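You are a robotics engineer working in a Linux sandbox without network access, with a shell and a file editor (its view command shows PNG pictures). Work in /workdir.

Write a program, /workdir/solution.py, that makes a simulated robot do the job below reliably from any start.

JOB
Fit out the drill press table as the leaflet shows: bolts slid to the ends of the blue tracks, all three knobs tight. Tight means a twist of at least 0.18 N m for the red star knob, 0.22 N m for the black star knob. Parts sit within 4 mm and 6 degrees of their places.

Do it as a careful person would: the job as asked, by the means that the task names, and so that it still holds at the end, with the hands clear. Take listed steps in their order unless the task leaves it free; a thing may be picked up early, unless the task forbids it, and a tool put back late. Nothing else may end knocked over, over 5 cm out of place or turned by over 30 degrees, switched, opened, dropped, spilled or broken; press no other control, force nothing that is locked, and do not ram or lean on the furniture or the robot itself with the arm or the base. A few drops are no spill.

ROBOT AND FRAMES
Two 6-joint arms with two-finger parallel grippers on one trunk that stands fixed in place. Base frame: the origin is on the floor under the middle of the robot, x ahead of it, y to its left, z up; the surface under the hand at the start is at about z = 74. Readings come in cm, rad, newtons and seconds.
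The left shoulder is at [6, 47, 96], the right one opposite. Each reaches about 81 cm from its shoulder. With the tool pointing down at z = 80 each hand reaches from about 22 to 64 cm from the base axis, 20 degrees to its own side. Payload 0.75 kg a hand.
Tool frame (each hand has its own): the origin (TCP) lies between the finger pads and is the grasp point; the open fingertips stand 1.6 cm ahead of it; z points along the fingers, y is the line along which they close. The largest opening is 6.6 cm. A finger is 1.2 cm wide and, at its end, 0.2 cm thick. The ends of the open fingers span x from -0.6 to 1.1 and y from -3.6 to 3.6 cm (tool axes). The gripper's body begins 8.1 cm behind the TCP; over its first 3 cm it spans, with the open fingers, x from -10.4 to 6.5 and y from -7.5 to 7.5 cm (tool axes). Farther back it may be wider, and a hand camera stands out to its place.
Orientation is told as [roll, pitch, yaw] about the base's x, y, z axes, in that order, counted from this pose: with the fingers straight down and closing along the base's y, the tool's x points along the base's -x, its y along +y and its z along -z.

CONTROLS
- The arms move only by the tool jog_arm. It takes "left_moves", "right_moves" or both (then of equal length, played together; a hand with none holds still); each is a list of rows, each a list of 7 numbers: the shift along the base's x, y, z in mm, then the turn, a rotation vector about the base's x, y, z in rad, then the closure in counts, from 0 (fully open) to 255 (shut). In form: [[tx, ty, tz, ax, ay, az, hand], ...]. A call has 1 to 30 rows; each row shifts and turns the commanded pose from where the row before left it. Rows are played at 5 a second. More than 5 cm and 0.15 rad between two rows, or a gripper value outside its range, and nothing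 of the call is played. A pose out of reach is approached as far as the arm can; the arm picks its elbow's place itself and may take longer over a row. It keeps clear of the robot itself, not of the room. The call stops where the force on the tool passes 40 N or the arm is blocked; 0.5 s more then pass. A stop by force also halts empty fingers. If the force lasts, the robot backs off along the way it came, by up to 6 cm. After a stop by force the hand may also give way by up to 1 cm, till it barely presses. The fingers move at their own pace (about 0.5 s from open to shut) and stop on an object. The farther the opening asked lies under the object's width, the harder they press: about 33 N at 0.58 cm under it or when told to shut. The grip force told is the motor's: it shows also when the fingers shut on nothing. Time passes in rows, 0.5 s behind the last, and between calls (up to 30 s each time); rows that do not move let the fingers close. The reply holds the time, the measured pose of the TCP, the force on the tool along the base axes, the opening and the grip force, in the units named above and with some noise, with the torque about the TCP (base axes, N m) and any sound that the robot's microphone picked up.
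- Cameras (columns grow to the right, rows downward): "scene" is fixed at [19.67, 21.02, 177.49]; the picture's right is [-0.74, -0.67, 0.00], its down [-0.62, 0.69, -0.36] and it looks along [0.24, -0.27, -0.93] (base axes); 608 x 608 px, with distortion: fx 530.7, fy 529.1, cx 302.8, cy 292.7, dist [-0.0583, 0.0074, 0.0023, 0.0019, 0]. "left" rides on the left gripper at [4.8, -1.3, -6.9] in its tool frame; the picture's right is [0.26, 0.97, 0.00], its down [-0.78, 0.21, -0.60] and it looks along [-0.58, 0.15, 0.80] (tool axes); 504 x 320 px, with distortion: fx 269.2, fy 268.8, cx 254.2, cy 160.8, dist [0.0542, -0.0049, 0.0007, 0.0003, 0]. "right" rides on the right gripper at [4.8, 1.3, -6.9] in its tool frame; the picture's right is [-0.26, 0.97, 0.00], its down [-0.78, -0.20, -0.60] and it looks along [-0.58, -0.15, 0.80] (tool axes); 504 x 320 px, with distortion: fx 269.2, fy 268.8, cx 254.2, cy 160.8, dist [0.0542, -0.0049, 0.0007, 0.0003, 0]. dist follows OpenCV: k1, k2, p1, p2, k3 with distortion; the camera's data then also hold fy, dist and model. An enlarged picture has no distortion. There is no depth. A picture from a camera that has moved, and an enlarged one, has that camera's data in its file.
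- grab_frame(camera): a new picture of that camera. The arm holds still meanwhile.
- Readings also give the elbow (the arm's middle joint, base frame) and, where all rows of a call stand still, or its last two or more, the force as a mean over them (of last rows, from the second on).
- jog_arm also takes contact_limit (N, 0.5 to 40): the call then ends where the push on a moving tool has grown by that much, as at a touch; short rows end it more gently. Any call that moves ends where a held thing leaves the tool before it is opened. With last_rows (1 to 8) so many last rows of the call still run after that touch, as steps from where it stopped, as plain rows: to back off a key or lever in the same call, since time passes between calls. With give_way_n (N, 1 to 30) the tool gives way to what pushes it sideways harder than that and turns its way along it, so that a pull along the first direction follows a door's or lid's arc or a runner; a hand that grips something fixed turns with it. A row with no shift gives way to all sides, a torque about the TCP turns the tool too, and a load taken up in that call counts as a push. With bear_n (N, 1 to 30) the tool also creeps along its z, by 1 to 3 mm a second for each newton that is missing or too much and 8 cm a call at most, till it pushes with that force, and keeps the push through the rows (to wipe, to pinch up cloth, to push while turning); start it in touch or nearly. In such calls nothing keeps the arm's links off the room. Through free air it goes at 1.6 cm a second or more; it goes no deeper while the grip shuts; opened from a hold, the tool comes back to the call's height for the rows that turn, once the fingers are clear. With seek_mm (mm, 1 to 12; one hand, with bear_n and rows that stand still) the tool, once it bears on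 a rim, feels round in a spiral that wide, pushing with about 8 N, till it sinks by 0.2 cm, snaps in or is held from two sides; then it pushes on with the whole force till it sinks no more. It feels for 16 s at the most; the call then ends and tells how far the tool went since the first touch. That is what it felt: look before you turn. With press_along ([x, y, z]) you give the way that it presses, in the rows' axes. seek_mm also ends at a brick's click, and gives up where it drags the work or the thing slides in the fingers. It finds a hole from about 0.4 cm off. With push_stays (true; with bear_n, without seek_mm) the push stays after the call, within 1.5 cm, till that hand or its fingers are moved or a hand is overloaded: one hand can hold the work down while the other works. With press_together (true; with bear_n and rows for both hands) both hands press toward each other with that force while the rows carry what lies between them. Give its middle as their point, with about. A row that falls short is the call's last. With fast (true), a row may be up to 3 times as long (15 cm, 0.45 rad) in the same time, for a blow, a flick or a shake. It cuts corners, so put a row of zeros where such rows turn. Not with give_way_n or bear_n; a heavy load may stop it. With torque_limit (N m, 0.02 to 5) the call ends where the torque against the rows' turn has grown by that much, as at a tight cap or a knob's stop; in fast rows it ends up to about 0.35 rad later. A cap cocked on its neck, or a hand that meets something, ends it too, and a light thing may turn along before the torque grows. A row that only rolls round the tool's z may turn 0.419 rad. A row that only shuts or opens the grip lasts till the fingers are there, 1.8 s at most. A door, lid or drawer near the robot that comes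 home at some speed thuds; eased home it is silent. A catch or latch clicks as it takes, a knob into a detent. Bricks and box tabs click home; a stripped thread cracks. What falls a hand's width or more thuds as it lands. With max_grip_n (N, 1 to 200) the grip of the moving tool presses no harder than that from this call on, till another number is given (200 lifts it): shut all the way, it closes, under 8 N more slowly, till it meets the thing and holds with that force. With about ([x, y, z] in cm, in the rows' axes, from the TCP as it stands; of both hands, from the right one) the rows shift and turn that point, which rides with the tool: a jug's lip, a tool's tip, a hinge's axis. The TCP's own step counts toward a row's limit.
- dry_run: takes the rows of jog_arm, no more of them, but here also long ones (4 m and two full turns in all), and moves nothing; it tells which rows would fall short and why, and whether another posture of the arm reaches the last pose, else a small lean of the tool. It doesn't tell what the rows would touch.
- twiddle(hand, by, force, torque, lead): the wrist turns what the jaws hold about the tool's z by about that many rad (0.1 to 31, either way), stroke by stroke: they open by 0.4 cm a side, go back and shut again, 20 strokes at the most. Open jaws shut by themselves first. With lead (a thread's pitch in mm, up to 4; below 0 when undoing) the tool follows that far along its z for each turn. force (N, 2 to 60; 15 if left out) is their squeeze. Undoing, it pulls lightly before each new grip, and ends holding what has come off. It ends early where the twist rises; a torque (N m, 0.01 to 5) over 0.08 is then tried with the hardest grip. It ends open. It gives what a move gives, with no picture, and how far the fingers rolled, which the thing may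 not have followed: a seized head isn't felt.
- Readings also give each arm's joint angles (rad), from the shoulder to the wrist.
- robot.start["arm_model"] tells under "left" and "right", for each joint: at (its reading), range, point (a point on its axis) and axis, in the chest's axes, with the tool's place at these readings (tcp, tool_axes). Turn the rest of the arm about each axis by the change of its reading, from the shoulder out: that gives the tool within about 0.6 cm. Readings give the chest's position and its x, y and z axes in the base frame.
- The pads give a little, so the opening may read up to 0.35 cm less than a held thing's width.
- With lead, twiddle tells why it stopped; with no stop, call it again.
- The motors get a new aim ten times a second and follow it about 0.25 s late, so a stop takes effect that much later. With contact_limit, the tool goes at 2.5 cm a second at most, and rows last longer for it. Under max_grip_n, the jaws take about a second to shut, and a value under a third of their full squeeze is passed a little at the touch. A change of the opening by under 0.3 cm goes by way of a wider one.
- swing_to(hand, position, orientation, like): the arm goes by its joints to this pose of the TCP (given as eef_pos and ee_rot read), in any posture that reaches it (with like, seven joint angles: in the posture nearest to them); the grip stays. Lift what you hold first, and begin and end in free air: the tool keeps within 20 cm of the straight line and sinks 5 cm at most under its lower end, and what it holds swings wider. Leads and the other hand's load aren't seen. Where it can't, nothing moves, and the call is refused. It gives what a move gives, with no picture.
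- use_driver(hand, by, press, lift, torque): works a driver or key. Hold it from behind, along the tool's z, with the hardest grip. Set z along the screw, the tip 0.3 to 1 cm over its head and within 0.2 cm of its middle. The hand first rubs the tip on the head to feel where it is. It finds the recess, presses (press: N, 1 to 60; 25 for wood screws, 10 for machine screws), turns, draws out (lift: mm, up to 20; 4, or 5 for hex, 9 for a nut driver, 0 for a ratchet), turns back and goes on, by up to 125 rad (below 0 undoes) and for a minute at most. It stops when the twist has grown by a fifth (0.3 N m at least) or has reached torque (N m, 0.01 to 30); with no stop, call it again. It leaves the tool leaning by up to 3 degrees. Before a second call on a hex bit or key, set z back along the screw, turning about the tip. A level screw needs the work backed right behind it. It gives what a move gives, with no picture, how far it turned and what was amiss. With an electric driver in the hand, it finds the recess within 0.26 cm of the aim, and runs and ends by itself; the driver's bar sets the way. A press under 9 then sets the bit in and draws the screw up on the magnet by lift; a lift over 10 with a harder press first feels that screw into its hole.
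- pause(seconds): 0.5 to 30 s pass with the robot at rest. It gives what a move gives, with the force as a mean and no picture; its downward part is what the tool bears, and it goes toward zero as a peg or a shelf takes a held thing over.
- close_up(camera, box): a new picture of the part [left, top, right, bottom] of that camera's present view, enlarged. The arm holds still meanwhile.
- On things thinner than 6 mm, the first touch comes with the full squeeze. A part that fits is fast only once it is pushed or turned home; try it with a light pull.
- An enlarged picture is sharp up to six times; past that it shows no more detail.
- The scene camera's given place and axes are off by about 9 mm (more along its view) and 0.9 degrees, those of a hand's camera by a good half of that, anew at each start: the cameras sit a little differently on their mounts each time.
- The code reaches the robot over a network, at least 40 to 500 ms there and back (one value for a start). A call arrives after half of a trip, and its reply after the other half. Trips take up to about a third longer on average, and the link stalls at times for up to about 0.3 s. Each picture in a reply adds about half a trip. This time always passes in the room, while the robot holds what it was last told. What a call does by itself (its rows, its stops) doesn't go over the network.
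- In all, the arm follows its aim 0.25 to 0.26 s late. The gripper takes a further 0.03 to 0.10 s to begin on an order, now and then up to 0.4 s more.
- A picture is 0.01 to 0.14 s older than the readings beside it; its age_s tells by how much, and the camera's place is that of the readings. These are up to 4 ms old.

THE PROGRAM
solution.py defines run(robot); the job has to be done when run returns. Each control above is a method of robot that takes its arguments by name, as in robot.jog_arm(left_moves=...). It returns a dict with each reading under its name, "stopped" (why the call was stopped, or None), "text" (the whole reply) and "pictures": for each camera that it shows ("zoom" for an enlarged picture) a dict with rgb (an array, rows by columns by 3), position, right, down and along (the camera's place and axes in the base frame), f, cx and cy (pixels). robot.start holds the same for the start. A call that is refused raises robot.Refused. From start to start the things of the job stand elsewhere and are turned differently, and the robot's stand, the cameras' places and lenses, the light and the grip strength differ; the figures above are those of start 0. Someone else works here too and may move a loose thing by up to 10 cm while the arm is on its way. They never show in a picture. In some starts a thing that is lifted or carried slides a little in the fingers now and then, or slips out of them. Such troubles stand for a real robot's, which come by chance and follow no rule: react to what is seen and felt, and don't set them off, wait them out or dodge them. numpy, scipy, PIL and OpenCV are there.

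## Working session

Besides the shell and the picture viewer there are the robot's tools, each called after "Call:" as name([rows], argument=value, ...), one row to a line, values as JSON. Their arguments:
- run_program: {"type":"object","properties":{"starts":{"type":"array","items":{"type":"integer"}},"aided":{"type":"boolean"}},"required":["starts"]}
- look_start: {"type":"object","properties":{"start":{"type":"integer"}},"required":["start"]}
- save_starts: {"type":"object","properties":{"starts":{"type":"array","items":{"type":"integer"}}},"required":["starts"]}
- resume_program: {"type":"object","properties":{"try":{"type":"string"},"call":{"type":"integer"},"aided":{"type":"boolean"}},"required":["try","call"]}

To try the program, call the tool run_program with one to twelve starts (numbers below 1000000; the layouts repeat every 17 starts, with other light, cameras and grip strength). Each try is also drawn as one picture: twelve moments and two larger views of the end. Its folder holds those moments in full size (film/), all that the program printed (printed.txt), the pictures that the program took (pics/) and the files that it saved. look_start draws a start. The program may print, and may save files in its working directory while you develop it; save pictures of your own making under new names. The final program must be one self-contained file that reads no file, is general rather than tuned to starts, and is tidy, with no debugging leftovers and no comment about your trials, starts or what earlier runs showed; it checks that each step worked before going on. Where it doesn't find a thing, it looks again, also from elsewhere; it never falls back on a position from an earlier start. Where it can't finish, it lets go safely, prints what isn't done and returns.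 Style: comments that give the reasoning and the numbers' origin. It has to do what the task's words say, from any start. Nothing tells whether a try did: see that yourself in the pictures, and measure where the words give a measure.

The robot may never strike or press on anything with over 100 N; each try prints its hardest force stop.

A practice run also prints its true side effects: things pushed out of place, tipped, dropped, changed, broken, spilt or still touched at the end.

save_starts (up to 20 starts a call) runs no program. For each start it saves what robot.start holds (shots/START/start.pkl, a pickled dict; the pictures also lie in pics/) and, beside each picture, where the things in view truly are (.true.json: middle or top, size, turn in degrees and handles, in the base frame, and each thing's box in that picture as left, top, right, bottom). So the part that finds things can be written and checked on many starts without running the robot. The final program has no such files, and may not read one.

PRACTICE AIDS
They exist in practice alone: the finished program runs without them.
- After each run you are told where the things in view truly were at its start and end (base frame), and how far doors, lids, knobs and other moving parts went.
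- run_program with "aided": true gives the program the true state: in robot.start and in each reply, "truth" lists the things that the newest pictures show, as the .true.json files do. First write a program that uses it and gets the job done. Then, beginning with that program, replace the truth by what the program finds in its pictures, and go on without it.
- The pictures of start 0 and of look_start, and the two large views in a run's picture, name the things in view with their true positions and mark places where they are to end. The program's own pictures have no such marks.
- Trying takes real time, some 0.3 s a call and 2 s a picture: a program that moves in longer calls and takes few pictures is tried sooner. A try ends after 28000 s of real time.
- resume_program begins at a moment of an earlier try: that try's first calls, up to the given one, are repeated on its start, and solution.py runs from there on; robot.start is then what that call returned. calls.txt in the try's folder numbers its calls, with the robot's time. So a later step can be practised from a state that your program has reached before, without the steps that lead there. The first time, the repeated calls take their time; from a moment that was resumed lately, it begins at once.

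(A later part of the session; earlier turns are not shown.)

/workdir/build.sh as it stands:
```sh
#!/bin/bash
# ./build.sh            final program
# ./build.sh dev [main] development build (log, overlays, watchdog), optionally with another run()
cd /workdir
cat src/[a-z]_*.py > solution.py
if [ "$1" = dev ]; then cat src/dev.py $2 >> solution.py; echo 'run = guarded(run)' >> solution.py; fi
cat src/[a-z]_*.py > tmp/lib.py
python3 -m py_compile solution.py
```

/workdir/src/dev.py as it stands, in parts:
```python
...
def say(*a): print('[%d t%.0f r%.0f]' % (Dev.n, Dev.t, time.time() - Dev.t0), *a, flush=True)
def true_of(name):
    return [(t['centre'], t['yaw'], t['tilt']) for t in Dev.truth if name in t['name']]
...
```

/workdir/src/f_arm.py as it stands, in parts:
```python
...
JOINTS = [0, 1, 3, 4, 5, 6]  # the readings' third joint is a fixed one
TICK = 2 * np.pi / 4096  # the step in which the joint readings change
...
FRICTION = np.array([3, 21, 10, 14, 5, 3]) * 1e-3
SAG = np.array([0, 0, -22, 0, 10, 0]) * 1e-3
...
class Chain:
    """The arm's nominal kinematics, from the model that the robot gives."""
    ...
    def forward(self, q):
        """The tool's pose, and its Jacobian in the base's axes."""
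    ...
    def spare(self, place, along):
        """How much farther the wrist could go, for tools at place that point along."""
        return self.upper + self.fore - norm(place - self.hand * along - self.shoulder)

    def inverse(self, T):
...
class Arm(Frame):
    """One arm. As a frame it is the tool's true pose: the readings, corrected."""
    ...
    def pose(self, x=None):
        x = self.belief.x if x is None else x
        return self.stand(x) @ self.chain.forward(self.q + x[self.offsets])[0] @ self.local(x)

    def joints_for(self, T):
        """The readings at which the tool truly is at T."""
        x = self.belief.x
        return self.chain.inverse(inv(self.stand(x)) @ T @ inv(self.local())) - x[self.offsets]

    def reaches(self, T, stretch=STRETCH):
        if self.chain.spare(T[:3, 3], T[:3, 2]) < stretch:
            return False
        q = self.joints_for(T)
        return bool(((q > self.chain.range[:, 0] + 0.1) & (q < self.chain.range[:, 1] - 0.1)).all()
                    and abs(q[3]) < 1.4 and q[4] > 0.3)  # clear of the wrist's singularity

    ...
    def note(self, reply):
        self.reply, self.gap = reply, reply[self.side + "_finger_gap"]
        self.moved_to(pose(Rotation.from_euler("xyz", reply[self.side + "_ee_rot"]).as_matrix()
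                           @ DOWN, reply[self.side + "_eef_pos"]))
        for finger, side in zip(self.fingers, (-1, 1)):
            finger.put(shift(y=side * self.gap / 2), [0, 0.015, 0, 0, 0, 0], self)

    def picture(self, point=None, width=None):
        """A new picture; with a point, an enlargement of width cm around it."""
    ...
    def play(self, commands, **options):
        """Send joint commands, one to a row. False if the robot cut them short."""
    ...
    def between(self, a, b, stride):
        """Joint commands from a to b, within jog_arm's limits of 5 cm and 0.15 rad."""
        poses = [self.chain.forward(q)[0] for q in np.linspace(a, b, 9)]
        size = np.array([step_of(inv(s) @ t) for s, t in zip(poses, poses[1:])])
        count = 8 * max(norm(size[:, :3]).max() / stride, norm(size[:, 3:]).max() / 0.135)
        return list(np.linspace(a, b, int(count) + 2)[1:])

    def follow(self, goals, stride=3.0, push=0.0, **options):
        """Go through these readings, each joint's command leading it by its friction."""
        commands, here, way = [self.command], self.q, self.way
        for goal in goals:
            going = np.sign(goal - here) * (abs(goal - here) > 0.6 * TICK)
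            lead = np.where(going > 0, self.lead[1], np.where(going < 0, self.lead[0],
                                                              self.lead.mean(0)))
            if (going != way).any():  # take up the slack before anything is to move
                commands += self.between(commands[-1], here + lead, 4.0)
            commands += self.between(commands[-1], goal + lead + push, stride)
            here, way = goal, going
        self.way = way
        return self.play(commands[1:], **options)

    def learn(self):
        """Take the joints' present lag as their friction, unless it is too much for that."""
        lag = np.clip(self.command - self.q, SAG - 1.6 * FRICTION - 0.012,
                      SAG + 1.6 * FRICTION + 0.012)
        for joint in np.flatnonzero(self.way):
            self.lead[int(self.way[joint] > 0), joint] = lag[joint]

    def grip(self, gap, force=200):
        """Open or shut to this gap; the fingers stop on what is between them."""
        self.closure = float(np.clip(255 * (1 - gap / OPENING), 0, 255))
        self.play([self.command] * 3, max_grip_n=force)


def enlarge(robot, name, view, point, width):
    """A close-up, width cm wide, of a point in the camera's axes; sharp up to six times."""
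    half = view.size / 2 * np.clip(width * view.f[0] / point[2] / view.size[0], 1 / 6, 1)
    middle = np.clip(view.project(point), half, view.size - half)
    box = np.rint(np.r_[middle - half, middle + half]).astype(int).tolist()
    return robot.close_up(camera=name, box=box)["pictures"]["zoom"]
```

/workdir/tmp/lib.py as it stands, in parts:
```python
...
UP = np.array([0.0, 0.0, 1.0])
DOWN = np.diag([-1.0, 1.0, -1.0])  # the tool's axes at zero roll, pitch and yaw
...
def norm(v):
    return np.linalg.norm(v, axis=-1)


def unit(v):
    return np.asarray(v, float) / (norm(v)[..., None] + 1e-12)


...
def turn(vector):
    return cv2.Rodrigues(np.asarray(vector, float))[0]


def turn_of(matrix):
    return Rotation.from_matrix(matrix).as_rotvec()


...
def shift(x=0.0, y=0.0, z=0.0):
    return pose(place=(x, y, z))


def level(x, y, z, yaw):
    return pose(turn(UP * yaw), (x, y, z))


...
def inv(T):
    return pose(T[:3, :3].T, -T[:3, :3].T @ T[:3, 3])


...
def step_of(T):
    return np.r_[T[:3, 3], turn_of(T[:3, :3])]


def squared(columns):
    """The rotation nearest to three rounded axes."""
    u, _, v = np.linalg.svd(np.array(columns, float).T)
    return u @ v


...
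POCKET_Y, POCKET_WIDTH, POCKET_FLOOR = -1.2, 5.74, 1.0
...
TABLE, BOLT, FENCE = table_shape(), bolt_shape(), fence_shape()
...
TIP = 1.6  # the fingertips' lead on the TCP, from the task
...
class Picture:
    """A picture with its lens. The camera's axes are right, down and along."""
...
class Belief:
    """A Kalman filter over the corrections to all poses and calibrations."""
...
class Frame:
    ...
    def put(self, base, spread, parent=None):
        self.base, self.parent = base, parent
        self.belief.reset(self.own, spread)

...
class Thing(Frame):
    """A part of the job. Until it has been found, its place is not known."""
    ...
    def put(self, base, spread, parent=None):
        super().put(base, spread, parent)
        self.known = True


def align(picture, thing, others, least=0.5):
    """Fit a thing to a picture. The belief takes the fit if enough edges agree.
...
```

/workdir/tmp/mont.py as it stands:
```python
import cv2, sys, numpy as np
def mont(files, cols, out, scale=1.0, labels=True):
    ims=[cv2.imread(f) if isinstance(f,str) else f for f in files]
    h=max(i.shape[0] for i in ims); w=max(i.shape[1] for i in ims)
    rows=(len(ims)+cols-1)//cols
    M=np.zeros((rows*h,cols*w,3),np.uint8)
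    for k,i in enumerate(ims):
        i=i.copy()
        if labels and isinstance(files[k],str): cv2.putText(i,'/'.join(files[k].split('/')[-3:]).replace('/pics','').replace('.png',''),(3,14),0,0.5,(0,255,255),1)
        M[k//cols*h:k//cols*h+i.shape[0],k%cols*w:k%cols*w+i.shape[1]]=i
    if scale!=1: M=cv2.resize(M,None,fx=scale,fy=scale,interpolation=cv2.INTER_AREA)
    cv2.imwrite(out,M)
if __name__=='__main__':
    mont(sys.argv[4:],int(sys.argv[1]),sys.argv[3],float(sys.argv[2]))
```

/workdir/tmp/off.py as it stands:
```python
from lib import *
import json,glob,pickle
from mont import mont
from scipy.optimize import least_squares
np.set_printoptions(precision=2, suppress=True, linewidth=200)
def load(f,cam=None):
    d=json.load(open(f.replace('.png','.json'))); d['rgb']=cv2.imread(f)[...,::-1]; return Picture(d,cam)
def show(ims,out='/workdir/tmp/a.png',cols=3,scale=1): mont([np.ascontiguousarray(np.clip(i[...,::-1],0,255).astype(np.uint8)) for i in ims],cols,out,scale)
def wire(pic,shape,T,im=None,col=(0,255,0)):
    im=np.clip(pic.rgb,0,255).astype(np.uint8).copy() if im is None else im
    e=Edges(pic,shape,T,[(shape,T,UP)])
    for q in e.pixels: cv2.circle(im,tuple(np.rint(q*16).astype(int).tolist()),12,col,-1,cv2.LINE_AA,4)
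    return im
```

```bash
cd /workdir && python3 - <<'E'
import re
s=open('src/f_arm.py').read()
s=s.replace('''    def grip(self, gap, force=200):''','''    def settle(self, T, tolerance=0.04, tries=6, **options):
        """Bring the tool to T by its readings. Returns the distance that is left."""
        for _ in range(tries):
            free = self.follow([self.joints_for(T)], **options)
            miss = step_of(inv(T) @ self.pose())
            if not free:
                break
            self.learn()
            if norm(miss[:3]) < tolerance and norm(miss[3:]) < 0.1 * tolerance + 0.002:
                break
        return norm(miss[:3])

    def line(self, T, start=None, pitch=2.0):
        """Readings along the straight way to T, every pitch cm."""
        start = self.pose() if start is None else start
        move, swing = T[:3, 3] - start[:3, 3], turn_of(T[:3, :3] @ start[:3, :3].T)
        count = int(max(norm(move) / pitch, norm(swing) / 0.1)) + 1
        return [self.joints_for(pose(turn(swing * s) @ start[:3, :3], start[:3, 3] + move * s))
                for s in np.arange(1, count + 1) / count]

    def grip(self, gap, force=200):''')
s=s.replace('''        self.way = way
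        return self.play(commands[1:], **options)''','''        self.way = way
        return self.play(commands[1:] + commands[-1:], **options)  # and a row to come to rest''')
s=s.replace('''def enlarge(robot''','''def pointing(place, heading, tilt):
    """A tool pose that leans by tilt about its closing axis, pointing out along heading."""
    return pose(turn(UP * heading) @ turn([0, -tilt, 0]) @ DOWN, place)


def enlarge(robot''')
open('src/f_arm.py','w').write(s)
E
cat > tmp/mock.py <<'E'
"""Kinematic mock robot: checks row limits and reach, no physics. Pictures are the start's."""
import pickle,json,numpy as np,sys
sys.path.insert(0,'/workdir/tmp')
from lib import Chain,pose,squared,turn,turn_of,norm,inv,JOINTS,SAG,FRICTION,DOWN,TICK,Rotation,Picture
class Mock:
    class Refused(Exception): pass
    def __init__(s,n):
        s.start=pickle.load(open('/workdir/shots/%d/start.pkl'%n,'rb'))
        s.truth=json.load(open('/workdir/shots/%d/pics/000_scene.true.json'%n))['things']; s.start['truth']=s.truth
        ch=pose(squared(s.start['chest axes']),s.start['chest position']); s.t=0; s.calls=0
        s.a={}
        for k in ('left','right'):
            c=Chain(s.start['arm_model'][k],ch); q=np.array(s.start[k+'_joint angles'])[JOINTS]
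            s.a[k]=dict(c=c,q=q,T=c.forward(q+SAG)[0],g=0,m=inv(c.forward(q)[0])@Picture(s.start['pictures'][k],None).read)
    def reply(s):
        s.calls+=1
        if s.calls>20000: raise KeyboardInterrupt('too many calls')
        r=dict(t=s.t,stopped=None,text='',truth=s.truth)
        for k,a in s.a.items():
            q=np.round(a['q']/TICK)*TICK; T=a['c'].forward(q)[0]
            r[k+'_eef_pos']=T[:3,3]; r[k+'_ee_rot']=Rotation.from_matrix(T[:3,:3]@DOWN).as_euler('xyz'); r[k+'_finger_gap']=6.6*(1-a['g']/255)
            r[k+'_force']=[0,0,0]; r[k+'_torque']=[0,0,0]; r[k+'_gripper_force']=0; r[k+'_joint angles']=list(np.insert(q,2,0))
        return r
    def jog_arm(s,left_moves=None,right_moves=None,**kw):
        for k,rows in (('left',left_moves),('right',right_moves)):
            if not rows: continue
            a=s.a[k]; assert 1<=len(rows)<=30
            for r in rows:
                assert np.isfinite(r).all() and norm(np.array(r[:3]))<=50 and norm(np.array(r[3:6]))<=0.15 and 0<=r[6]<=255,r
                a['T']=pose(turn(r[3:6])@a['T'][:3,:3],a['T'][:3,3]+np.array(r[:3])/10); a['g']=r[6]
                c=a['c'].inverse(a['T']); assert norm(a['c'].forward(c)[0][:3,3]-a['T'][:3,3])<0.3,('out of reach',k,a['T'][:3,3])
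                a['q']=np.clip(a['q'],c-SAG*1.2-FRICTION*.9,c-SAG*1.2+FRICTION*.9); s.t+=0.2
                assert a['c'].forward(a['q'])[0][2,3]>73.5,'in the bench'
        s.t+=0.7; return s.reply()
    def pic(s,k):
        p=dict(s.start['pictures'][k])
        if k in s.a:
            a=s.a[k]; T=a['c'].forward(np.round(a['q']/TICK)*TICK)[0]@a['m']; p.update(right=T[:3,0],down=T[:3,1],along=T[:3,2],position=T[:3,3])
        s.t+=0.2; s.calls+=1; return p
    def grab_frame(s,camera): return dict(text='',pictures={camera:s.pic(camera)})
    def close_up(s,camera,box): return dict(text='',pictures={'zoom':s.pic(camera)})
    def swing_to(s,hand,position,orientation,like=None):
        a=s.a[hand]; a['T']=pose(Rotation.from_euler('xyz',orientation).as_matrix()@DOWN,position); a['q']=a['c'].inverse(a['T']); return s.reply()
    def pause(s,seconds): s.t+=seconds; return s.reply()
    def twiddle(s,hand,**kw): s.a[hand]['g']=0; return s.reply()
E
cat > src/exp6.py <<'E'
def travel(arm, T, high=92):
    now = arm.pose(); up, over = now.copy(), T.copy()
    up[2, 3], over[2, 3] = max(high, now[2, 3]), max(high, T[2, 3])
    def pull(X):
        for _ in range(40):
            if arm.chain.spare(X[:3, 3], X[:3, 2]) > 1.2: break
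            X[:2, 3] -= 0.3 * unit(X[:2, 3] - arm.chain.shoulder[:2])
        return X
    up, over = pull(up), pull(over)
    arm.follow(arm.line(up) + [arm.joints_for(over)] + arm.line(T, over)); arm.learn()
    say(arm.side, 'travel miss', step_of(inv(T) @ arm.pose()) * [10, 10, 10, 1e3, 1e3, 1e3], 'lag', (arm.command - arm.q) * 1e3, arm.way)
def view(arm, p, dh, tilt, dist, widths):
    p = np.array(p, float); d = p - arm.chain.shoulder
    T = pointing(p, np.arctan2(d[1], d[0]) + np.radians(dh), np.radians(tilt)) @ shift(z=-dist)
    if not arm.reaches(T): return say('no reach', p, dh, tilt)
    travel(arm, T)
    arm.picture()
    for w in widths: arm.picture(p, w)
def run(robot):
    b = Belief(); L, R = Arm(robot, b, 'left'), Arm(robot, b, 'right')
    view(L, (46.3, 20.2, 77), 0, 0, 10, [])
    view(L, (44, 19.8, 78), -40, 35, 8, [9])
    view(L, (55.6, 21.8, 78), -30, 25, 7, [9])
    view(L, (37, 18.5, 78), -30, 25, 7, [9])
    view(L, (63.9, 32.2, 76), 14, 40, 11, [14])
    view(L, (63.9, 32.2, 76), -30, 20, 9, [14])
    view(L, (56, 41.4, 75), 0, 20, 8, [14])
    view(R, (42.1, -35, 75), -25, 45, 11, [11])
    view(R, (42.1, -35, 75), 0, 0, 6, [10])
    view(R, (40.5, -17.9, 75), 20, 45, 11, [11])
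    view(R, (40.5, -17.9, 75), 0, 0, 6, [9])
    view(R, (57.1, -31, 76), -20, 45, 11, [11])
    view(R, (55.5, -26.2, 77), 0, 45, 10, [14])
    view(R, (55.5, -26.2, 77), -50, 20, 8, [14])
    # servo test
    T = pointing((45, -10, 86), 0.7, 0.2); travel(R, T); rng = np.random.default_rng(0)
    for k in range(8):
        T = T @ shift(*rng.normal(size=3) * (0.5 if k < 3 else 0.12)); out = []
        for i in range(5):
            R.settle(T, tries=1); out.append(np.round((R.pose()[:3, 3] - T[:3, 3]) * 10, 1))
        say('servo', *out)
    say('lead', R.lead * 1e3)
    # resync test
    q = R.command.copy(); X = R.chain.forward(q)[0]; before = R.q.copy()
    R.play([q + [0.05, -0.1, 0, 0, 0, 0]] * 1) if False else None
    R.follow([R.q + [0.08, -0.1, 0.1, 0.1, 0.1, 0.1]]); R.play(R.between(R.command, q, 3) + [q] * 2); a = R.q.copy()
    R.follow([R.q + [0.08, -0.1, 0.1, 0.1, 0.1, 0.1]])
    R.note(robot.swing_to(hand='right', position=X[:3, 3].tolist(), orientation=Rotation.from_matrix(X[:3, :3] @ DOWN).as_euler('xyz').tolist())); R.command = q
    say('resync', (q - a) * 1e3, (q - R.q) * 1e3)
    R.play([q] * 3); say('after', (q - R.q) * 1e3)
    travel(R, pointing((35, -40, 98), 0, 0))
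    # diagonal grip
    table = Thing(b, 'table', TABLE); table.put(level(53.5, 0, 74, np.radians(-91)), [.1, .1, .02, .001, .001, .01])
    G = pointing((0, POCKET_Y, POCKET_FLOOR + 0.45), np.radians(45), np.radians(22)) @ shift(z=-TIP)
    L.grip(3.5)
    for h in (9, 4):
        travel(L, shift(z=h) @ table.pose() @ G); say('table', align(L.picture(), table, L.fingers))
    L.settle(shift(z=2) @ table.pose() @ G, 0.1); say('table', align(L.picture(), table, L.fingers))
    L.settle(table.pose() @ G, 0.1); L.picture(); L.grip(6.6); say('gap', L.gap, L.reply['left_gripper_force']); L.picture()
    T0 = L.pose(); L.follow(L.line(pointing(T0[:3, 3] + (0, 4, 0), np.radians(-46), np.radians(10))), stride=1.0)
    robot.grab_frame(camera='scene'); say(true_of('table'), L.pose()[:3, 3], L.gap, L.reply['left_force'], L.reply['left_torque'])
    T0 = L.pose(); T1 = pointing(T0[:3, 3] + (-2, -3, 0), np.radians(-46 - 40), np.radians(22)); T1[2, 3] = (table.pose() @ G)[2, 3]
    L.follow(L.line(T1), stride=1.0)
    robot.grab_frame(camera='scene'); say(true_of('table'), L.pose()[:3, 3], L.gap, L.reply['left_force'], L.reply['left_torque']); L.picture()
    L.grip(3.5); travel(L, pointing((35, 40, 98), 0, 0)); robot.grab_frame(camera='scene')
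E
./build.sh dev src/exp6.py && mkdir -p tmp/w && cd tmp/w && timeout 200 python3 -c "
import sys; sys.path[:0]=['/workdir','/workdir/tmp']
import solution,mock
solution.run(mock.Mock(7))" | cut -c1-200
```

```text
[1 t4 r0] left travel miss [ 1.46 -0.29  3.53  0.01  6.83  1.49] lag [ -0.61  16.54 -16.99  -0.01   7.62   0.89] [-0.  1.  1. -0. -1.  0.]
[3 t9 r0] left travel miss [ 0.33 -0.12  0.21 -2.33  0.26  1.17] lag [ -0.64  17.02 -19.41  11.46  11.45   0.63] [ 0.  1.  1.  1. -1. -1.]
[6 t13 r1] left travel miss [-0.49 -0.37 -0.1  -1.13  1.11  0.91] lag [ -1.81  17.38 -18.53  15.22  11.14  -3.31] [ 0.  1.  1.  1. -1. -1.]
[9 t18 r1] left travel miss [-0.5  -0.63  0.17  0.99 -0.6   1.91] lag [ -1.83  17.3  -18.35  13.99  11.08  -2.01] [ 0.  1.  1.  1. -1. -1.]
[11 t18 r1] no reach [63.9 32.2 76. ] 14 40
[12 t24 r1] left travel miss [-0.09 -0.48  0.01  0.36  1.25  1.24] lag [ -1.    17.37 -18.09  15.14   9.83  -2.49] [ 0.  1.  1.  1. -1. -1.]
[15 t29 r1] left travel miss [ 0.08  0.26  0.04 -2.09  1.54  2.17] lag [ -0.38  16.87 -17.05   5.06   7.74  -1.83] [-0.  1.  1. -0. -1.  0.]
[17 t29 r2] no reach [ 42.1 -35.   75. ] -25 45
[18 t33 r2] right travel miss [ 1.84 -0.65  1.75 -0.    3.8   1.13] lag [  1.72  19.51 -17.51   0.     8.19   0.59] [-0.  1.  1.  0. -1. -0.]
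[20 t33 r2] no reach [ 40.5 -17.9  75. ] 20 45
[21 t39 r2] right travel miss [ 0.16 -0.49  0.45 -0.    0.74  0.48] lag [  1.09  18.69 -17.84  -0.     8.6    0.61] [-0.  1.  1.  0. -1. -0.]
[23 t39 r2] no reach [ 57.1 -31.   76. ] -20 45
[23 t39 r2] no reach [ 55.5 -26.2  77. ] 0 45
[24 t45 r2] right travel miss [-0.56 -0.18 -0.36  0.5  -2.74 -0.52] lag [ -0.11  19.62 -18.24 -10.68   8.52   1.57] [ 0.  1.  1. -1. -1.  1.]
[27 t50 r3] right travel miss [-0.14  0.62 -0.12 -2.51 -0.49 -1.21] lag [ -0.24  19.68 -17.91  -1.27   8.79   1.9 ] [ 0.  1.  1. -0. -1.  0.]
[32 t56 r3] servo [ 0.1 -0.4 -0.2] [-0.1 -0.2 -0.2] [-0.1 -0.2 -0.2] [-0.1 -0.2 -0.2] [-0.1 -0.2 -0.2]
[37 t62 r3] servo [-0.5  0.8  0.1] [-0.2  0.4  0.1] [-0.2  0.4  0.1] [-0.2  0.4  0.1] [-0.2  0.4  0.1]
[42 t68 r3] servo [0.5 0.3 1.6] [ 0.4 -0.1 -0. ] [ 0.4 -0.1 -0. ] [ 0.4 -0.1 -0. ] [ 0.4 -0.1 -0. ]
[47 t74 r3] servo [-0.  -0.5 -0.5] [ 0.1 -0.   0.3] [ 0.1 -0.   0.3] [ 0.1 -0.   0.3] [ 0.1 -0.   0.3]
[52 t80 r4] servo [-0.3  0.2 -0.1] [-0.3  0.2 -0.1] [-0.3  0.2 -0.1] [-0.3  0.2 -0.1] [-0.3  0.2 -0.1]
[57 t86 r4] servo [-0.   0.3 -0.1] [-0.3  0.1 -0.2] [-0.3  0.1 -0.2] [-0.3  0.1 -0.2] [-0.3  0.1 -0.2]
[62 t92 r4] servo [ 0.  -0.3 -0.3] [ 0.  -0.3 -0.3] [ 0.  -0.3 -0.3] [ 0.  -0.3 -0.3] [ 0.  -0.3 -0.3]
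[67 t98 r4] servo [-0.2  0.4  0.2] [-0.2  0.4  0.2] [-0.2  0.4  0.2] [-0.2  0.4  0.2] [-0.2  0.4  0.2]
[67 t98 r4] lead [[ -2.45 -18.32 -35.28 -13.48   9.44  -1.75]
 [  4.04  19.21 -17.84  11.38  18.04   3.73]]
   #71 swing_to stopped=None | 
[71 t103 r4] resync [ -1.55  19.15 -35.58 -13.56   9.34  -2.73] [-0.02  0.74 -0.3   0.25  0.13  0.34]
[72 t104 r4] after [ -0.02   0.74 -17.17   0.25   7.8    0.34]
[73 t109 r5] right travel miss [ 0.13 -0.49  0.08  2.14  1.85  0.37] lag [  1.19  -0.35 -26.01   0.67  11.69   0.53] [0. 0. 0. 0. 0. 0.]
[75 t117 r5] left travel miss [-0.14 -0.1  -0.04 -0.18 -0.39 -1.15] lag [ -0.24  16.64 -16.4    0.88   7.71  -1.26] [ 0.  1.  1.  0. -1. -0.]
[76 t117 r6] table 0.07932692307692307
[77 t121 r6] left travel miss [ 0.17  0.45  0.07 -2.94  1.18  0.18] lag [ -0.24  16.12 -15.5    4.31   6.19  -1.96] [ 0.  1.  1.  0. -1. -0.]
[78 t121 r7] table 0.06984126984126984
[80 t122 r8] table 0.07738095238095238
[83 t125 r8] gap 6.6 0
[86 t128 r8] [([53.5, 0.0, 75.2], -91.0, 0)] [51.9   4.49 77.03] 6.6 [0, 0, 0] [0, 0, 0]
[88 t131 r8] [([53.5, 0.0, 75.2], -91.0, 0)] [49.86  1.49 76.9 ] 6.6 [0, 0, 0] [0, 0, 0]
[91 t140 r9] left travel miss [ 0.4  -0.45  0.49  1.44 -0.49  0.39] lag [ -0.92  -1.51 -25.72   0.9   13.6   -0.36] [0. 0. 0. 0. 0. 0.]
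[92 t140 r9] end; pictures 26 cpu 11
```

```bash
cd /workdir && python3 - <<'E'
s=open('src/exp6.py').read()
s=s.replace("def view(arm, p, dh, tilt, dist, widths):","def view(arm, p, dh, tilt, dist, widths, x=0):").replace("@ shift(z=-dist)","@ shift(x=x, z=-dist)")
s=s.replace("view(L, (63.9, 32.2, 76), 14, 40, 11, [14])","view(L, (63.9, 32.2, 76), 14, 15, 5, [14], 7)")
s=s.replace("view(R, (42.1, -35, 75), -25, 45, 11, [11])","view(R, (42.1, -35, 75), -25, 10, 5, [11], 9)")
s=s.replace("view(R, (40.5, -17.9, 75), 20, 45, 11, [11])","view(R, (40.5, -17.9, 75), 20, 10, 5, [11], 9)")
s=s.replace("view(R, (57.1, -31, 76), -20, 45, 11, [11])","view(R, (57.1, -31, 76), -10, 15, 6, [11], 9)")
s=s.replace("view(R, (55.5, -26.2, 77), 0, 45, 10, [14])","view(R, (55.5, -26.2, 76), 0, 15, 6, [14], 8)")
s=s.replace("view(L, (44, 19.8, 78), -40, 35, 8, [9])","view(L, (44, 19.8, 78), -40, 10, 5, [9], 7)")
open('src/exp6.py','w').write(s)
E
./build.sh dev src/exp6.py && cd tmp/w && timeout 200 python3 -c "
import sys; sys.path[:0]=['/workdir','/workdir/tmp']
import solution,mock
solution.run(mock.Mock(7))" | grep -E 'no reach|end|Error'
# watchdog test
timeout 200 python3 -c "
import sys,time; sys.path[:0]=['/workdir','/workdir/tmp']
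import solution,mock
def loop(r):
    while True: pass
src=open('/workdir/solution.py').read().replace('done.wait(120)','done.wait(2)')
g={}; exec(src,g); g['guarded'](loop)(mock.Mock(7))" | tail -4
```

```text
[108 t169 r9] end; pictures 36 cpu 12
          ^^^^
KeyboardInterrupt

[0 t0 r4] end; pictures 0 cpu 5
```

Call:
run_program(starts=[7], aided=true)

```text
start 7: the program ran to its end; ended at 187 s after 115 calls; force stops 1, the hardest at 40 N; side effects: none; picture: runs/006_start7/film.png
truly, at the start (base frame, cm): drill press table middle [53.5, 0.0, 75.2], turned -91.0 degrees; square insert middle [56.0, 41.4, 74.7], turned 128.0 degrees; cherry fence middle [46.3, 20.2, 76.8], turned -170.0 degrees; stop block middle [63.9, 32.2, 75.9], turned 177.0 degrees; track bolt middle [54.0, -21.5, 77.2], turned -72.0 degrees; wide washer middle [57.1, -31.0, 76.3], turned -72.0 degrees; track bolt middle [55.5, -26.2, 77.2], turned -72.0 degrees; wide washer middle [58.6, -35.7, 76.3], turned -72.0 degrees; red star knob middle [40.5, -17.9, 75.1], turned -91.0 degrees; black star knob middle [42.1, -35.0, 75.1], turned -133.0 degrees; black star knob middle [30.6, -30.0, 75.1], turned 142.0 degrees; hardware board middle [56.3, -28.6, 75.1], turned -72.0 degrees
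truly, at the end (base frame, cm): drill press table middle [52.2, 3.3, 75.2], turned -91.0 degrees; square insert middle [56.0, 41.4, 74.7], turned 128.0 degrees; cherry fence middle [46.3, 20.5, 76.8], turned -171.0 degrees; stop block middle [63.9, 32.2, 75.9], turned 177.0 degrees; track bolt middle [54.0, -21.5, 77.2], turned -72.0 degrees; wide washer middle [57.1, -31.0, 76.3], turned -72.0 degrees; track bolt middle [55.5, -26.2, 77.2], turned -72.0 degrees; wide washer middle [58.6, -35.7, 76.3], turned -72.0 degrees; red star knob middle [40.5, -17.9, 75.1], turned -91.0 degrees; black star knob middle [42.1, -35.0, 75.1], turned -133.0 degrees; black star knob middle [30.6, -30.0, 75.1], turned 142.0 degrees; hardware board middle [56.3, -28.6, 75.1], turned -72.0 degrees
-1.  0.]
[47 t85 r61] servo [-0.  -2.8 -4.6] [ 0.5 -0.1 -1. ] [-0.3  1.1 -0.4] [-1.1  0.8 -0.5] [-1.1  0.7 -0.3]
[52 t91 r64] servo [ 1.8 -0.2  1.6] [ 1.2 -0.8 -0.3] [-0.2  0.6  0.4] [-0.9  0.3 -1.1] [-0.1 -0.6  0.2]
[57 t97 r68] servo [ 0.1 -0.3  0.7] [-0.1 -0.7 -0.1] [-0.9  0.7 -2.2] [0.5 0.2 0.8] [ 0.2 -0.2  0.9]
[62 t103 r71] servo [-1.  -0.8 -0.6] [0.8 0.8 0.3] [0.4 0.3 0.5] [-0.5  0.5  0.6] [-0.5 -0.5 -1.4]
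[67 t110 r75] servo [-0.   0.4  0. ] [-0.3  0.   0.5] [-0.5  0.4  0.3] [-0.2  0.   0.2] [-0.2  0.2  0.4]
[72 t116 r79] servo [2.3 1.2 0.7] [1.3 0.4 0.3] [-0.1  0.8 -0.4] [-0.9  0.1 -0.3] [-0.2  0.5  0.6]
[77 t122 r82] servo [0.5 0.8 0.3] [-1.8 -1.1 -2.2] [-0.8 -0.6  0.3] [0.  0.8 0.9] [0.7 1.  1.2]
[82 t128 r86] servo [1.1 0.9 1.6] [1.2 0.5 1.3] [-0.2 -0.2 -1.1] [-0.1 -0.1 -0.7] [0.1 0.2 1. ]
[82 t128 r86] lead [[ -0.87 -32.98 -38.7   -6.01  12.46   0.32]
 [  3.63   9.87 -21.7   -3.09  22.29   7.08]]
   #86 swing_to stopped=None | 
[86 t134 r89] resync [ -1.6   17.59 -50.55  -6.55  18.01   0.87] [ -1.26  -2.16 -16.05  -6.16  -7.77  -4.77]
[87 t135 r90] after [ -1.31  -6.07 -11.63   1.13  -6.75  -3.98]
[88 t140 r92] right travel miss [-5.5   2.   -6.2   4.99 -5.   -1.99] lag [ -4.74 -22.26   2.45   1.72  -0.91  -2.11] [0. 0. 0. 0. 0. 0.]
[90 t148 r96] left travel miss [  5.04   3.66   4.9   -2.98  15.97 -10.1 ] lag [  5.31   5.61 -16.5  -13.37  -2.57   8.51] [ 0.  1.  1.  0. -1. -0.]
[91 t148 r98] table 0.5776699029126213
[92 t153 r100] left travel miss [ 0.73  3.13  0.29 -1.95 -0.25 -8.13] lag [  4.74   8.26 -23.73 -14.49   2.32  10.4 ] [ 0.  1.  1.  0. -1. -0.]
[93 t153 r101] table 0.5070821529745042
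[98 t158 r106] table 0.4309859154929577
[106 t172 r115] gap 4.91 0.0
[109 t175 r120] [([51.9, 3.7, 75.2], -91.0, 0)] [51.86  3.83 77.85] 6.46 [-17.8, 8.4, 13.7] [-0.16, -0.92, -0.11]
[111 t179 r124] [([52.0, 3.6, 75.2], -91.0, 0)] [51.21  1.84 78.19] 6.56 [0.6, 8.6, 25.8] [0.46, 0.93, -0.37]
   #113 jog_arm stopped=stopped in row 1 (left hand): the force on the tool passed its limit at 40 N (the readings are from after the stop); the commanded pose is now the measured one | stops so far: 1, the hardest at 40 N | stopped in row 1 (left hand): the force on the tool passed its limit at 40 N (the readings are from after the stop); the commanded pose is now the measured one
[114 t187 r129] left travel miss [ -4.73   0.28  -8.4  -28.18  11.72  14.95] lag [ -6.74  -6.37  23.43  10.66 -24.6    1.16] [0. 0. 0. 0. 0. 0.]
[115 t187 r130] end; pictures 36 cpu 7
```

```bash
cd /workdir && head -15 runs/006_start7/printed.txt | cut -c1-170; ls runs/006_start7 runs/006_start7/pics | grep -v json | tr '\n' ' '; python3 tmp/mont.py 4 0.9 tmp/a.png runs/006_start7/pics/*zoom.png; python3 tmp/mont.py 3 1 tmp/b.png runs/006_start7/o*.jpg $(ls runs/006_start7/pics/*left.png | tail -3)
```

```text
[1 t4 r2] left travel miss [ 2.8   0.06  5.5   7.03 14.99 -3.91] lag [  3.03  12.89 -17.79  -7.59   3.9    2.08] [-0.  1.  1. -0. -1.  0.]
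[3 t9 r5] left travel miss [ -2.64   1.5   -2.19  19.11 -10.46   0.71] lag [  8.24   7.36   1.8  -11.35 -22.36  22.49] [ 0.  1.  1.  1. -1. -1.]
[6 t14 r8] left travel miss [  4.7    0.86   1.5    6.69   8.26 -11.56] lag [  6.61   3.63  -1.91 -13.51 -15.73  14.81] [ 0.  1.  1.  1. -1. -1.]
[9 t19 r12] left travel miss [ 1.43  1.39 -2.28 -0.16  1.33  1.81] lag [  7.15   9.3   -3.27  -8.68 -16.69  17.69] [ 0.  1.  1.  1. -1. -1.]
[12 t25 r17] left travel miss [ 1.89  2.82  2.16  4.11 -5.19  7.82] lag [  5.93  12.26 -20.97 -16.91  11.58  17.67] [-0.  1.  1. -1. -1.  1.]
[15 t30 r21] left travel miss [  1.97   2.     1.81  14.68  11.95 -12.22] lag [  6.64  -2.76   1.34 -12.48 -15.79  11.72] [ 0.  1.  1.  1. -1. -1.]
[18 t35 r25] left travel miss [ -1.18   3.05  -3.96   0.16 -13.93   0.44] lag [  7.61  11.06  -9.41 -20.6    0.85  26.97] [-0.  1.  1. -0. -1.  0.]
[21 t40 r29] right travel miss [  0.74  -1.06   1.81  12.16  -5.54 -10.21] lag [ -7.51  14.11 -13.94  25.54   6.1  -31.78] [ 0.  1.  1. -1. -1.  1.]
[24 t45 r32] right travel miss [  0.7    2.97   1.3  -21.     2.    -0.06] lag [  3.22  11.7  -15.94  -9.4    8.22  13.67] [-0.  1.  1.  0. -1. -0.]
[27 t51 r37] right travel miss [ -1.82  -0.03  -0.89 -14.64  -3.53   7.61] lag [  6.54  10.06  -6.98 -14.86  -5.75  20.72] [-0.  1.  1.  1. -1. -1.]
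[30 t56 r41] right travel miss [  0.96   0.42   3.   -12.    -5.     0.67] lag [  4.41   9.44 -18.24  -9.61  11.04  12.63] [-0.  1.  1.  0. -1. -0.]
[33 t62 r45] right travel miss [ -0.61   1.25  -1.22 -12.73  -0.23   4.74] lag [  3.42  12.82 -18.22  -1.83  12.38   5.99] [ 0.  1.  1. -1. -1.  1.]
[36 t68 r49] right travel miss [ 0.52 -2.44  1.98  2.27  1.8   8.5 ] lag [  5.07   7.33 -17.27  -6.39  15.12   6.08] [-0.  1.  1.  0. -1. -0.]
[39 t73 r53] right travel miss [-0.28 -1.6  -0.88  3.76 -2.93  4.83] lag [ -0.12  11.6  -22.3    3.41  13.21  -2.33] [ 0.  1.  1. -1. -1.  1.]
[42 t79 r58] right travel miss [ 1.49 -1.04  0.31  1.4  -3.    6.86] lag [  1.28  17.28 -35.1   -4.    23.24   0.56] [ 0.  1.  1. -0. -1.  0.]
runs/006_start7: calls.txt film film.png log.pkl o0091_1.jpg o0093_2.jpg o0098_3.jpg pics printed.txt solution.py  runs/006_start7/pics: 000_left.png 000_right.png 000_scene.png 002_left.png 005_left.png 006_zoom.png 008_left.png 010_zoom.png 012_left.png 013_zoom.png 017_left.png 018_zoom.png 021_left.png 022_zoom.png 024_left.png 025_zoom.png 028_right.png 029_zoom.png 032_right.png 033_zoom.png 036_right.png 037_zoom.png 040_right.png 041_zoom.png 044_right.png 045_zoom.png 048_right.png 049_zoom.png 052_right.png 053_zoom.png 114_left.png 116_left.png 122_left.png 130_left.png 132_left.png 134_scene.png 136_scene.png 137_left.png 140_scene.png 
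```

View /workdir/tmp/a.png

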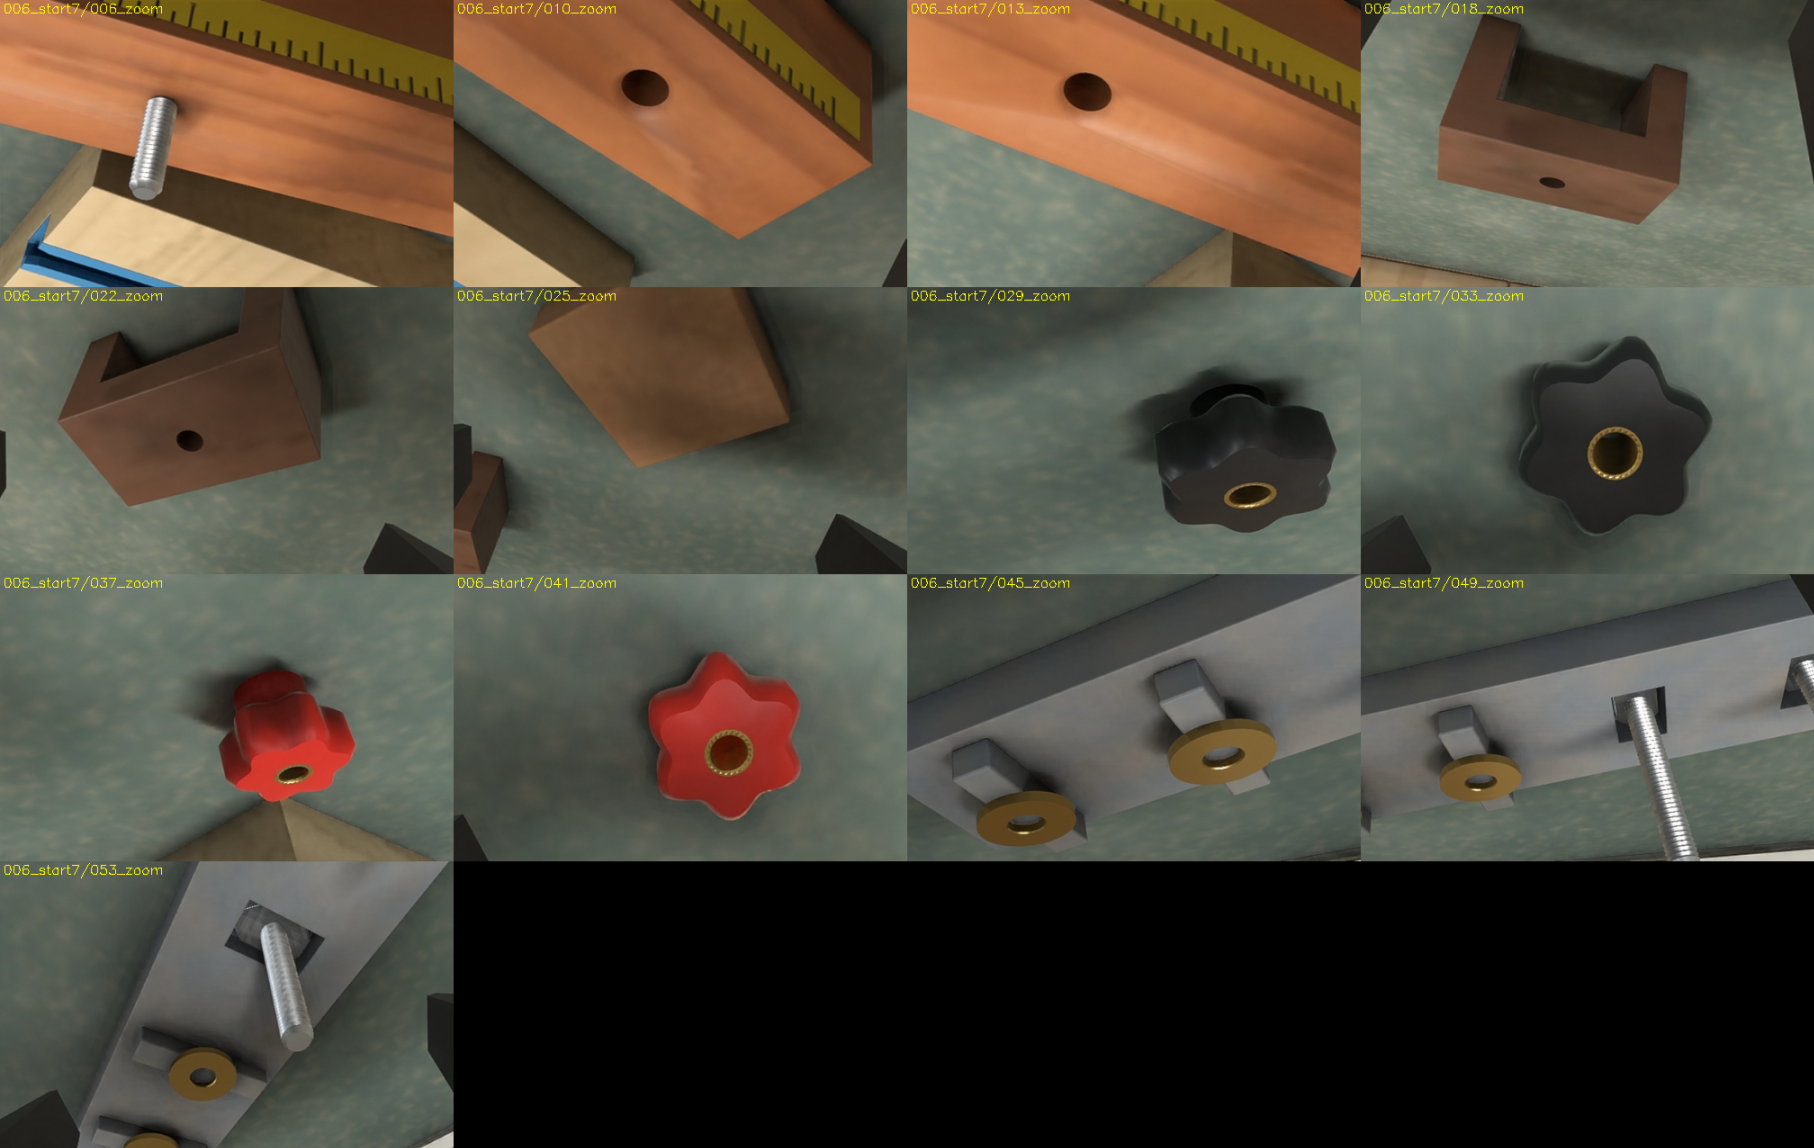

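View /workdir/tmp/b.png

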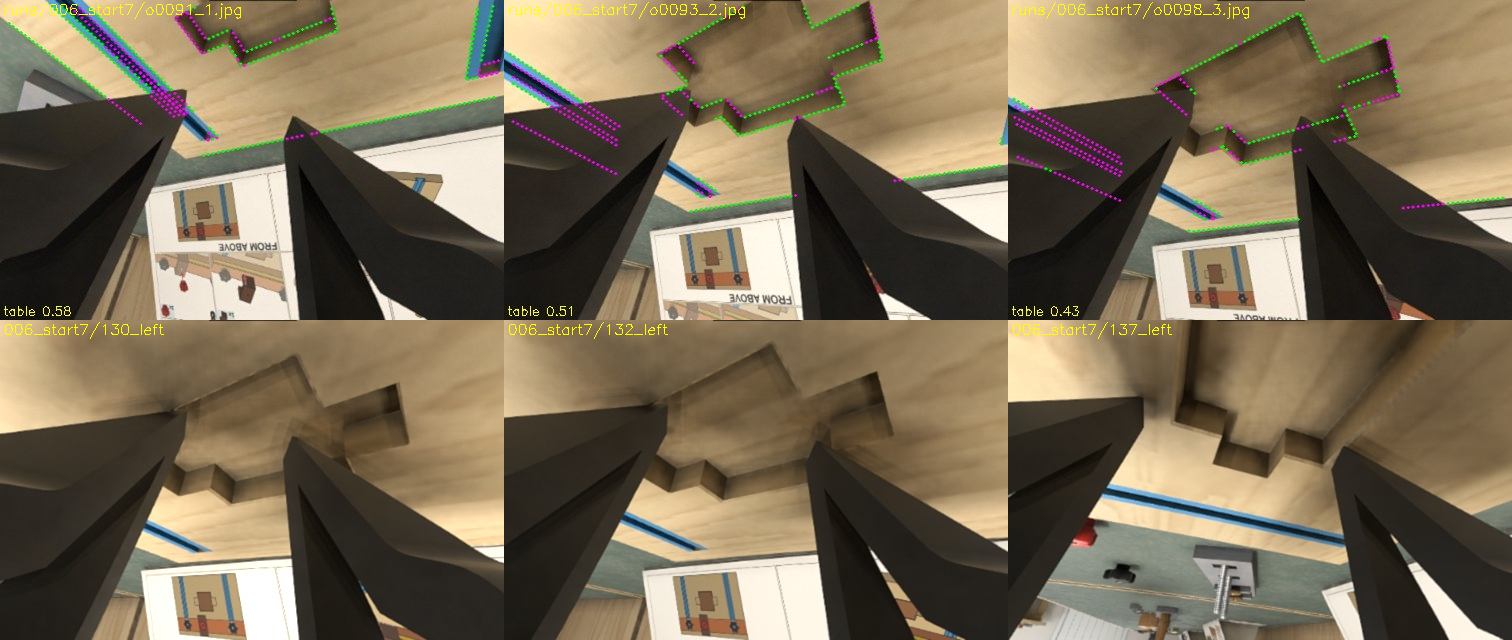

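```bash
cd /workdir/tmp && cat > an9.py <<'E'
from off import *
import sys
log=pickle.load(open('../runs/006_start7/log.pkl','rb'))
st=log[0][2]; ch=pose(squared(st['chest axes']),st['chest position'])
side='right'; c=Chain(st['arm_model'][side],ch)
def rd(r): return pose(Rotation.from_euler("xyz", r[side + "_ee_rot"]).as_matrix()@DOWN, r[side + "_eef_pos"])
# true command, anchored at the swing_to
i0=[i for i,l in enumerate(log) if l[0]=='swing_to'][0]
T=c.forward(np.array(st[side+'_joint angles'])[JOINTS]+SAG)[0]; cm={}
for i,(n,kw,r) in enumerate(log):
    if n=='jog_arm' and side+'_moves' in kw:
        for row in kw[side+'_moves']: T=pose(turn(row[3:6])@T[:3,:3],T[:3,3]+np.array(row[:3])/10)
        cm[i]=T
np.set_printoptions(precision=0,suppress=True)
f=lambda v:' '.join('%5.1f'%x for x in v)
pq=pc=None
for i in range(42,73):
    q=c.inverse(rd(log[i][2])); cq=c.inverse(cm[i])
    if pq is not None: print(i,len(log[i][1][side+'_moves']),'dcmd',f((cq-pc)*1e3),'| dq',f((q-pq)*1e3),'| lag',f((cq-q)*1e3))
    pq,pc=q,cq
for i in range(99,115):
    r=log[i][2]
    if 'left_force' in r: print(i,r['left_eef_pos'],r['left_force'],r['left_finger_gap'],r['left_gripper_force'])
E
python3 an9.py
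```

```text
43 3 dcmd  -1.3  10.1  -5.9  -8.9  -6.5   8.2 | dq   0.0  14.8  -1.7 -10.6  -2.4   8.2 | lag  -0.8  12.3 -38.8  -1.3  17.6   0.1
44 3 dcmd  -0.0 -38.3  -7.3  12.6   4.2 -16.3 | dq   0.1  -0.6 -11.5   9.6   7.4 -11.5 | lag  -0.9 -25.4 -34.6   1.7  14.4  -4.7
45 3 dcmd  -0.0  -4.2   4.2   2.9   4.1  -4.7 | dq   0.1  -0.3  -1.6   8.4   1.4  -9.6 | lag  -1.0 -29.3 -28.8  -3.8  17.0   0.2
46 3 dcmd   0.0  -3.9   5.8   2.8  -4.7   1.8 | dq   0.3  -2.5   4.8   1.1  -2.4  -0.4 | lag  -1.2 -30.7 -27.8  -2.1  14.8   2.4
47 2 dcmd   0.0  -1.4   1.0  -6.6  -2.2   5.2 | dq   0.3  -0.5   0.1  -1.3   0.4   1.0 | lag  -1.5 -31.6 -26.9  -7.5  12.1   6.6
48 3 dcmd  -8.4  22.6   4.7  -4.1  -8.2  -8.1 | dq  -8.8   0.4  -0.3  -3.2  -6.0  -6.9 | lag  -1.0  -9.4 -21.9  -8.5   9.9   5.4
49 3 dcmd   6.0  -0.0   5.1  -1.0  -2.3   6.5 | dq  -0.1  -0.1   7.1   0.2  -7.0  -1.2 | lag   5.1  -9.3 -23.9  -9.7  14.6  13.1
50 3 dcmd   2.9  -0.0 -12.7  -1.2   4.5   6.4 | dq   5.3   0.7  -4.2  -5.1   6.8  14.9 | lag   2.7 -10.0 -32.4  -5.8  12.3   4.6
51 3 dcmd  -6.1   0.0  10.7   5.9   0.2  -7.6 | dq  -0.3  -0.3   6.0   2.4  -5.8  -1.6 | lag  -3.1  -9.7 -27.7  -2.3  18.3  -1.5
52 3 dcmd  -2.1   0.0  -8.5   1.5  -2.3  -6.9 | dq  -2.4  -1.4  -2.4   0.7   4.7  -2.8 | lag  -2.8  -8.3 -33.8  -1.5  11.3  -5.6
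53 3 dcmd  16.3 -46.9  41.9  -6.1  -6.0  18.0 | dq  11.1 -24.4  34.4  -4.7  -9.7  11.8 | lag   2.4 -30.9 -26.3  -2.9  15.0   0.6
54 3 dcmd  -2.9  22.3   1.4   4.2  -3.2 -10.1 | dq   0.2  -1.3   5.5  -1.8  -6.1  -2.6 | lag  -0.8  -7.3 -30.5   3.2  17.9  -6.9
55 3 dcmd   0.0  21.6  -7.5   4.7  -3.7  -1.3 | dq  -0.1   5.1  -1.8  10.0  -1.9 -10.8 | lag  -0.6   9.2 -36.2  -2.2  16.1   2.6
56 3 dcmd  -0.0 -43.2  -2.4  -6.0   4.8   7.5 | dq  -0.1  -3.7  -4.0  -7.7   5.1  10.2 | lag  -0.5 -30.3 -34.7  -0.4  15.8  -0.1
57 3 dcmd   0.0  20.3   5.7   0.7   0.8   0.6 | dq  -0.4  -1.2   1.6   0.7   0.5  -2.7 | lag  -0.2  -8.8 -30.5  -0.4  16.1   3.2
58 3 dcmd  -4.3  24.0 -12.8   2.2   3.2  -2.0 | dq  -1.5   2.1   0.6   2.3  -2.8  -0.8 | lag  -3.0  13.1 -43.8  -0.4  22.1   2.0
59 3 dcmd   2.5   3.9  -9.2  -0.1   6.3   0.0 | dq  -1.0   4.6 -11.2   2.7   3.4  -3.6 | lag   0.5  12.3 -41.8  -3.3  25.1   5.7
60 3 dcmd  -0.0 -22.1  13.3   0.0   2.9  -1.3 | dq   0.5   0.6  -2.6  -2.1   7.1   1.7 | lag   0.0 -10.4 -25.9  -1.1  20.9   2.7
61 3 dcmd  -0.0 -21.3   4.6  -0.3  -7.2   2.7 | dq  -0.1  -0.8   0.8   5.1   1.7  -3.0 | lag   0.1 -30.9 -22.2  -6.5  12.1   8.3
62 3 dcmd   0.0  21.0   3.8  -0.4  -5.9   5.7 | dq  -0.0  -0.4   8.3  -4.4  -9.7   9.4 | lag   0.2  -9.5 -26.7  -2.5  15.8   4.7
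63 3 dcmd  -0.8  26.6 -35.9  -1.1  20.1  -6.9 | dq  -0.1   4.4 -19.9  -0.1  12.5  -0.2 | lag  -0.6  12.7 -42.7  -3.5  23.5  -2.1
64 3 dcmd  -0.0 -21.4   7.1  -0.9   2.6  -4.7 | dq  -0.0   0.6  -3.7  -0.3   8.1  -6.8 | lag  -0.6  -9.4 -31.9  -4.2  18.1   0.1
65 3 dcmd   0.0  -0.0   8.0   1.2  -7.7   6.8 | dq  -0.3   0.6  -0.3   3.7  -0.5  -2.4 | lag  -0.2 -10.0 -23.6  -6.7  10.8   9.2
66 3 dcmd   0.0  -0.0   3.1  -1.9  -5.0   4.5 | dq   0.8  -1.0   2.5  -5.7  -3.1  10.9 | lag  -1.0  -8.9 -23.0  -2.9   9.0   2.9
67 3 dcmd  -0.0   0.0  -9.3   3.8  -1.9  -9.2 | dq  -0.3   0.1  -0.9   1.7   0.7  -8.1 | lag  -0.8  -9.0 -31.3  -0.9   6.4   1.8
68 3 dcmd  -4.1  23.4 -14.8  -1.1   6.5   0.7 | dq  -4.8   5.4 -11.6   5.0  -1.1  -5.7 | lag  -0.0   9.0 -34.5  -7.0  14.0   8.2
69 3 dcmd   5.4 -43.6  19.7  -1.0   5.8   0.5 | dq   0.9  -0.6   1.8  -2.2   3.9   2.2 | lag   4.5 -34.0 -16.6  -5.7  15.9   6.5
70 3 dcmd   2.0  -3.1   6.4  -2.8 -11.6   3.6 | dq   3.1  -0.2   2.6  -2.5  -0.3   2.6 | lag   3.4 -36.8 -12.9  -6.0   4.6   7.6
71 3 dcmd  -4.5  -2.9   3.7   2.3  -1.8   1.1 | dq   0.1  -3.6   6.1  -0.0  -2.5   0.2 | lag  -1.2 -36.1 -15.3  -3.7   5.2   8.5
72 3 dcmd  -1.2  23.3 -21.6  -0.0   6.0   0.9 | dq  -0.8  -1.7   0.4   1.2  -3.9   2.5 | lag  -1.7 -11.2 -37.3  -5.0  15.1   7.0
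99 [51.52, 0.64, 77.49] [8.8, -8.8, 6.7] 3.49 0.1
100 [51.58, 0.65, 77.4] [-6.0, 8.7, 10.3] 3.49 0.1
101 [51.58, 0.66, 77.39] [-12.3, 11.6, 10.0] 3.51 0.1
102 [51.58, 0.66, 77.39] [-8.8, 9.9, 11.0] 3.49 0.1
103 [51.57, 0.66, 77.4] [0.9, 0.4, 13.2] 3.49 0.1
104 [51.57, 0.67, 77.4] [-1.3, 5.4, 15.4] 3.49 0.0
106 [51.87, 1.01, 77.47] [2.9, 3.3, 16.5] 4.91 0.0
108 [51.17, 4.22, 77.91] [-17.8, 8.4, 13.7] 6.46 0.1
110 [50.43, 2.09, 78.21] [0.6, 8.6, 25.8] 6.56 0.0
113 [50.02, 1.61, 78.17] [-6.3, 3.8, -0.9] 4.81 0.1
114 [34.66, 40.11, 99.02] [10.9, -2.0, 3.1] 3.43 0.1
```

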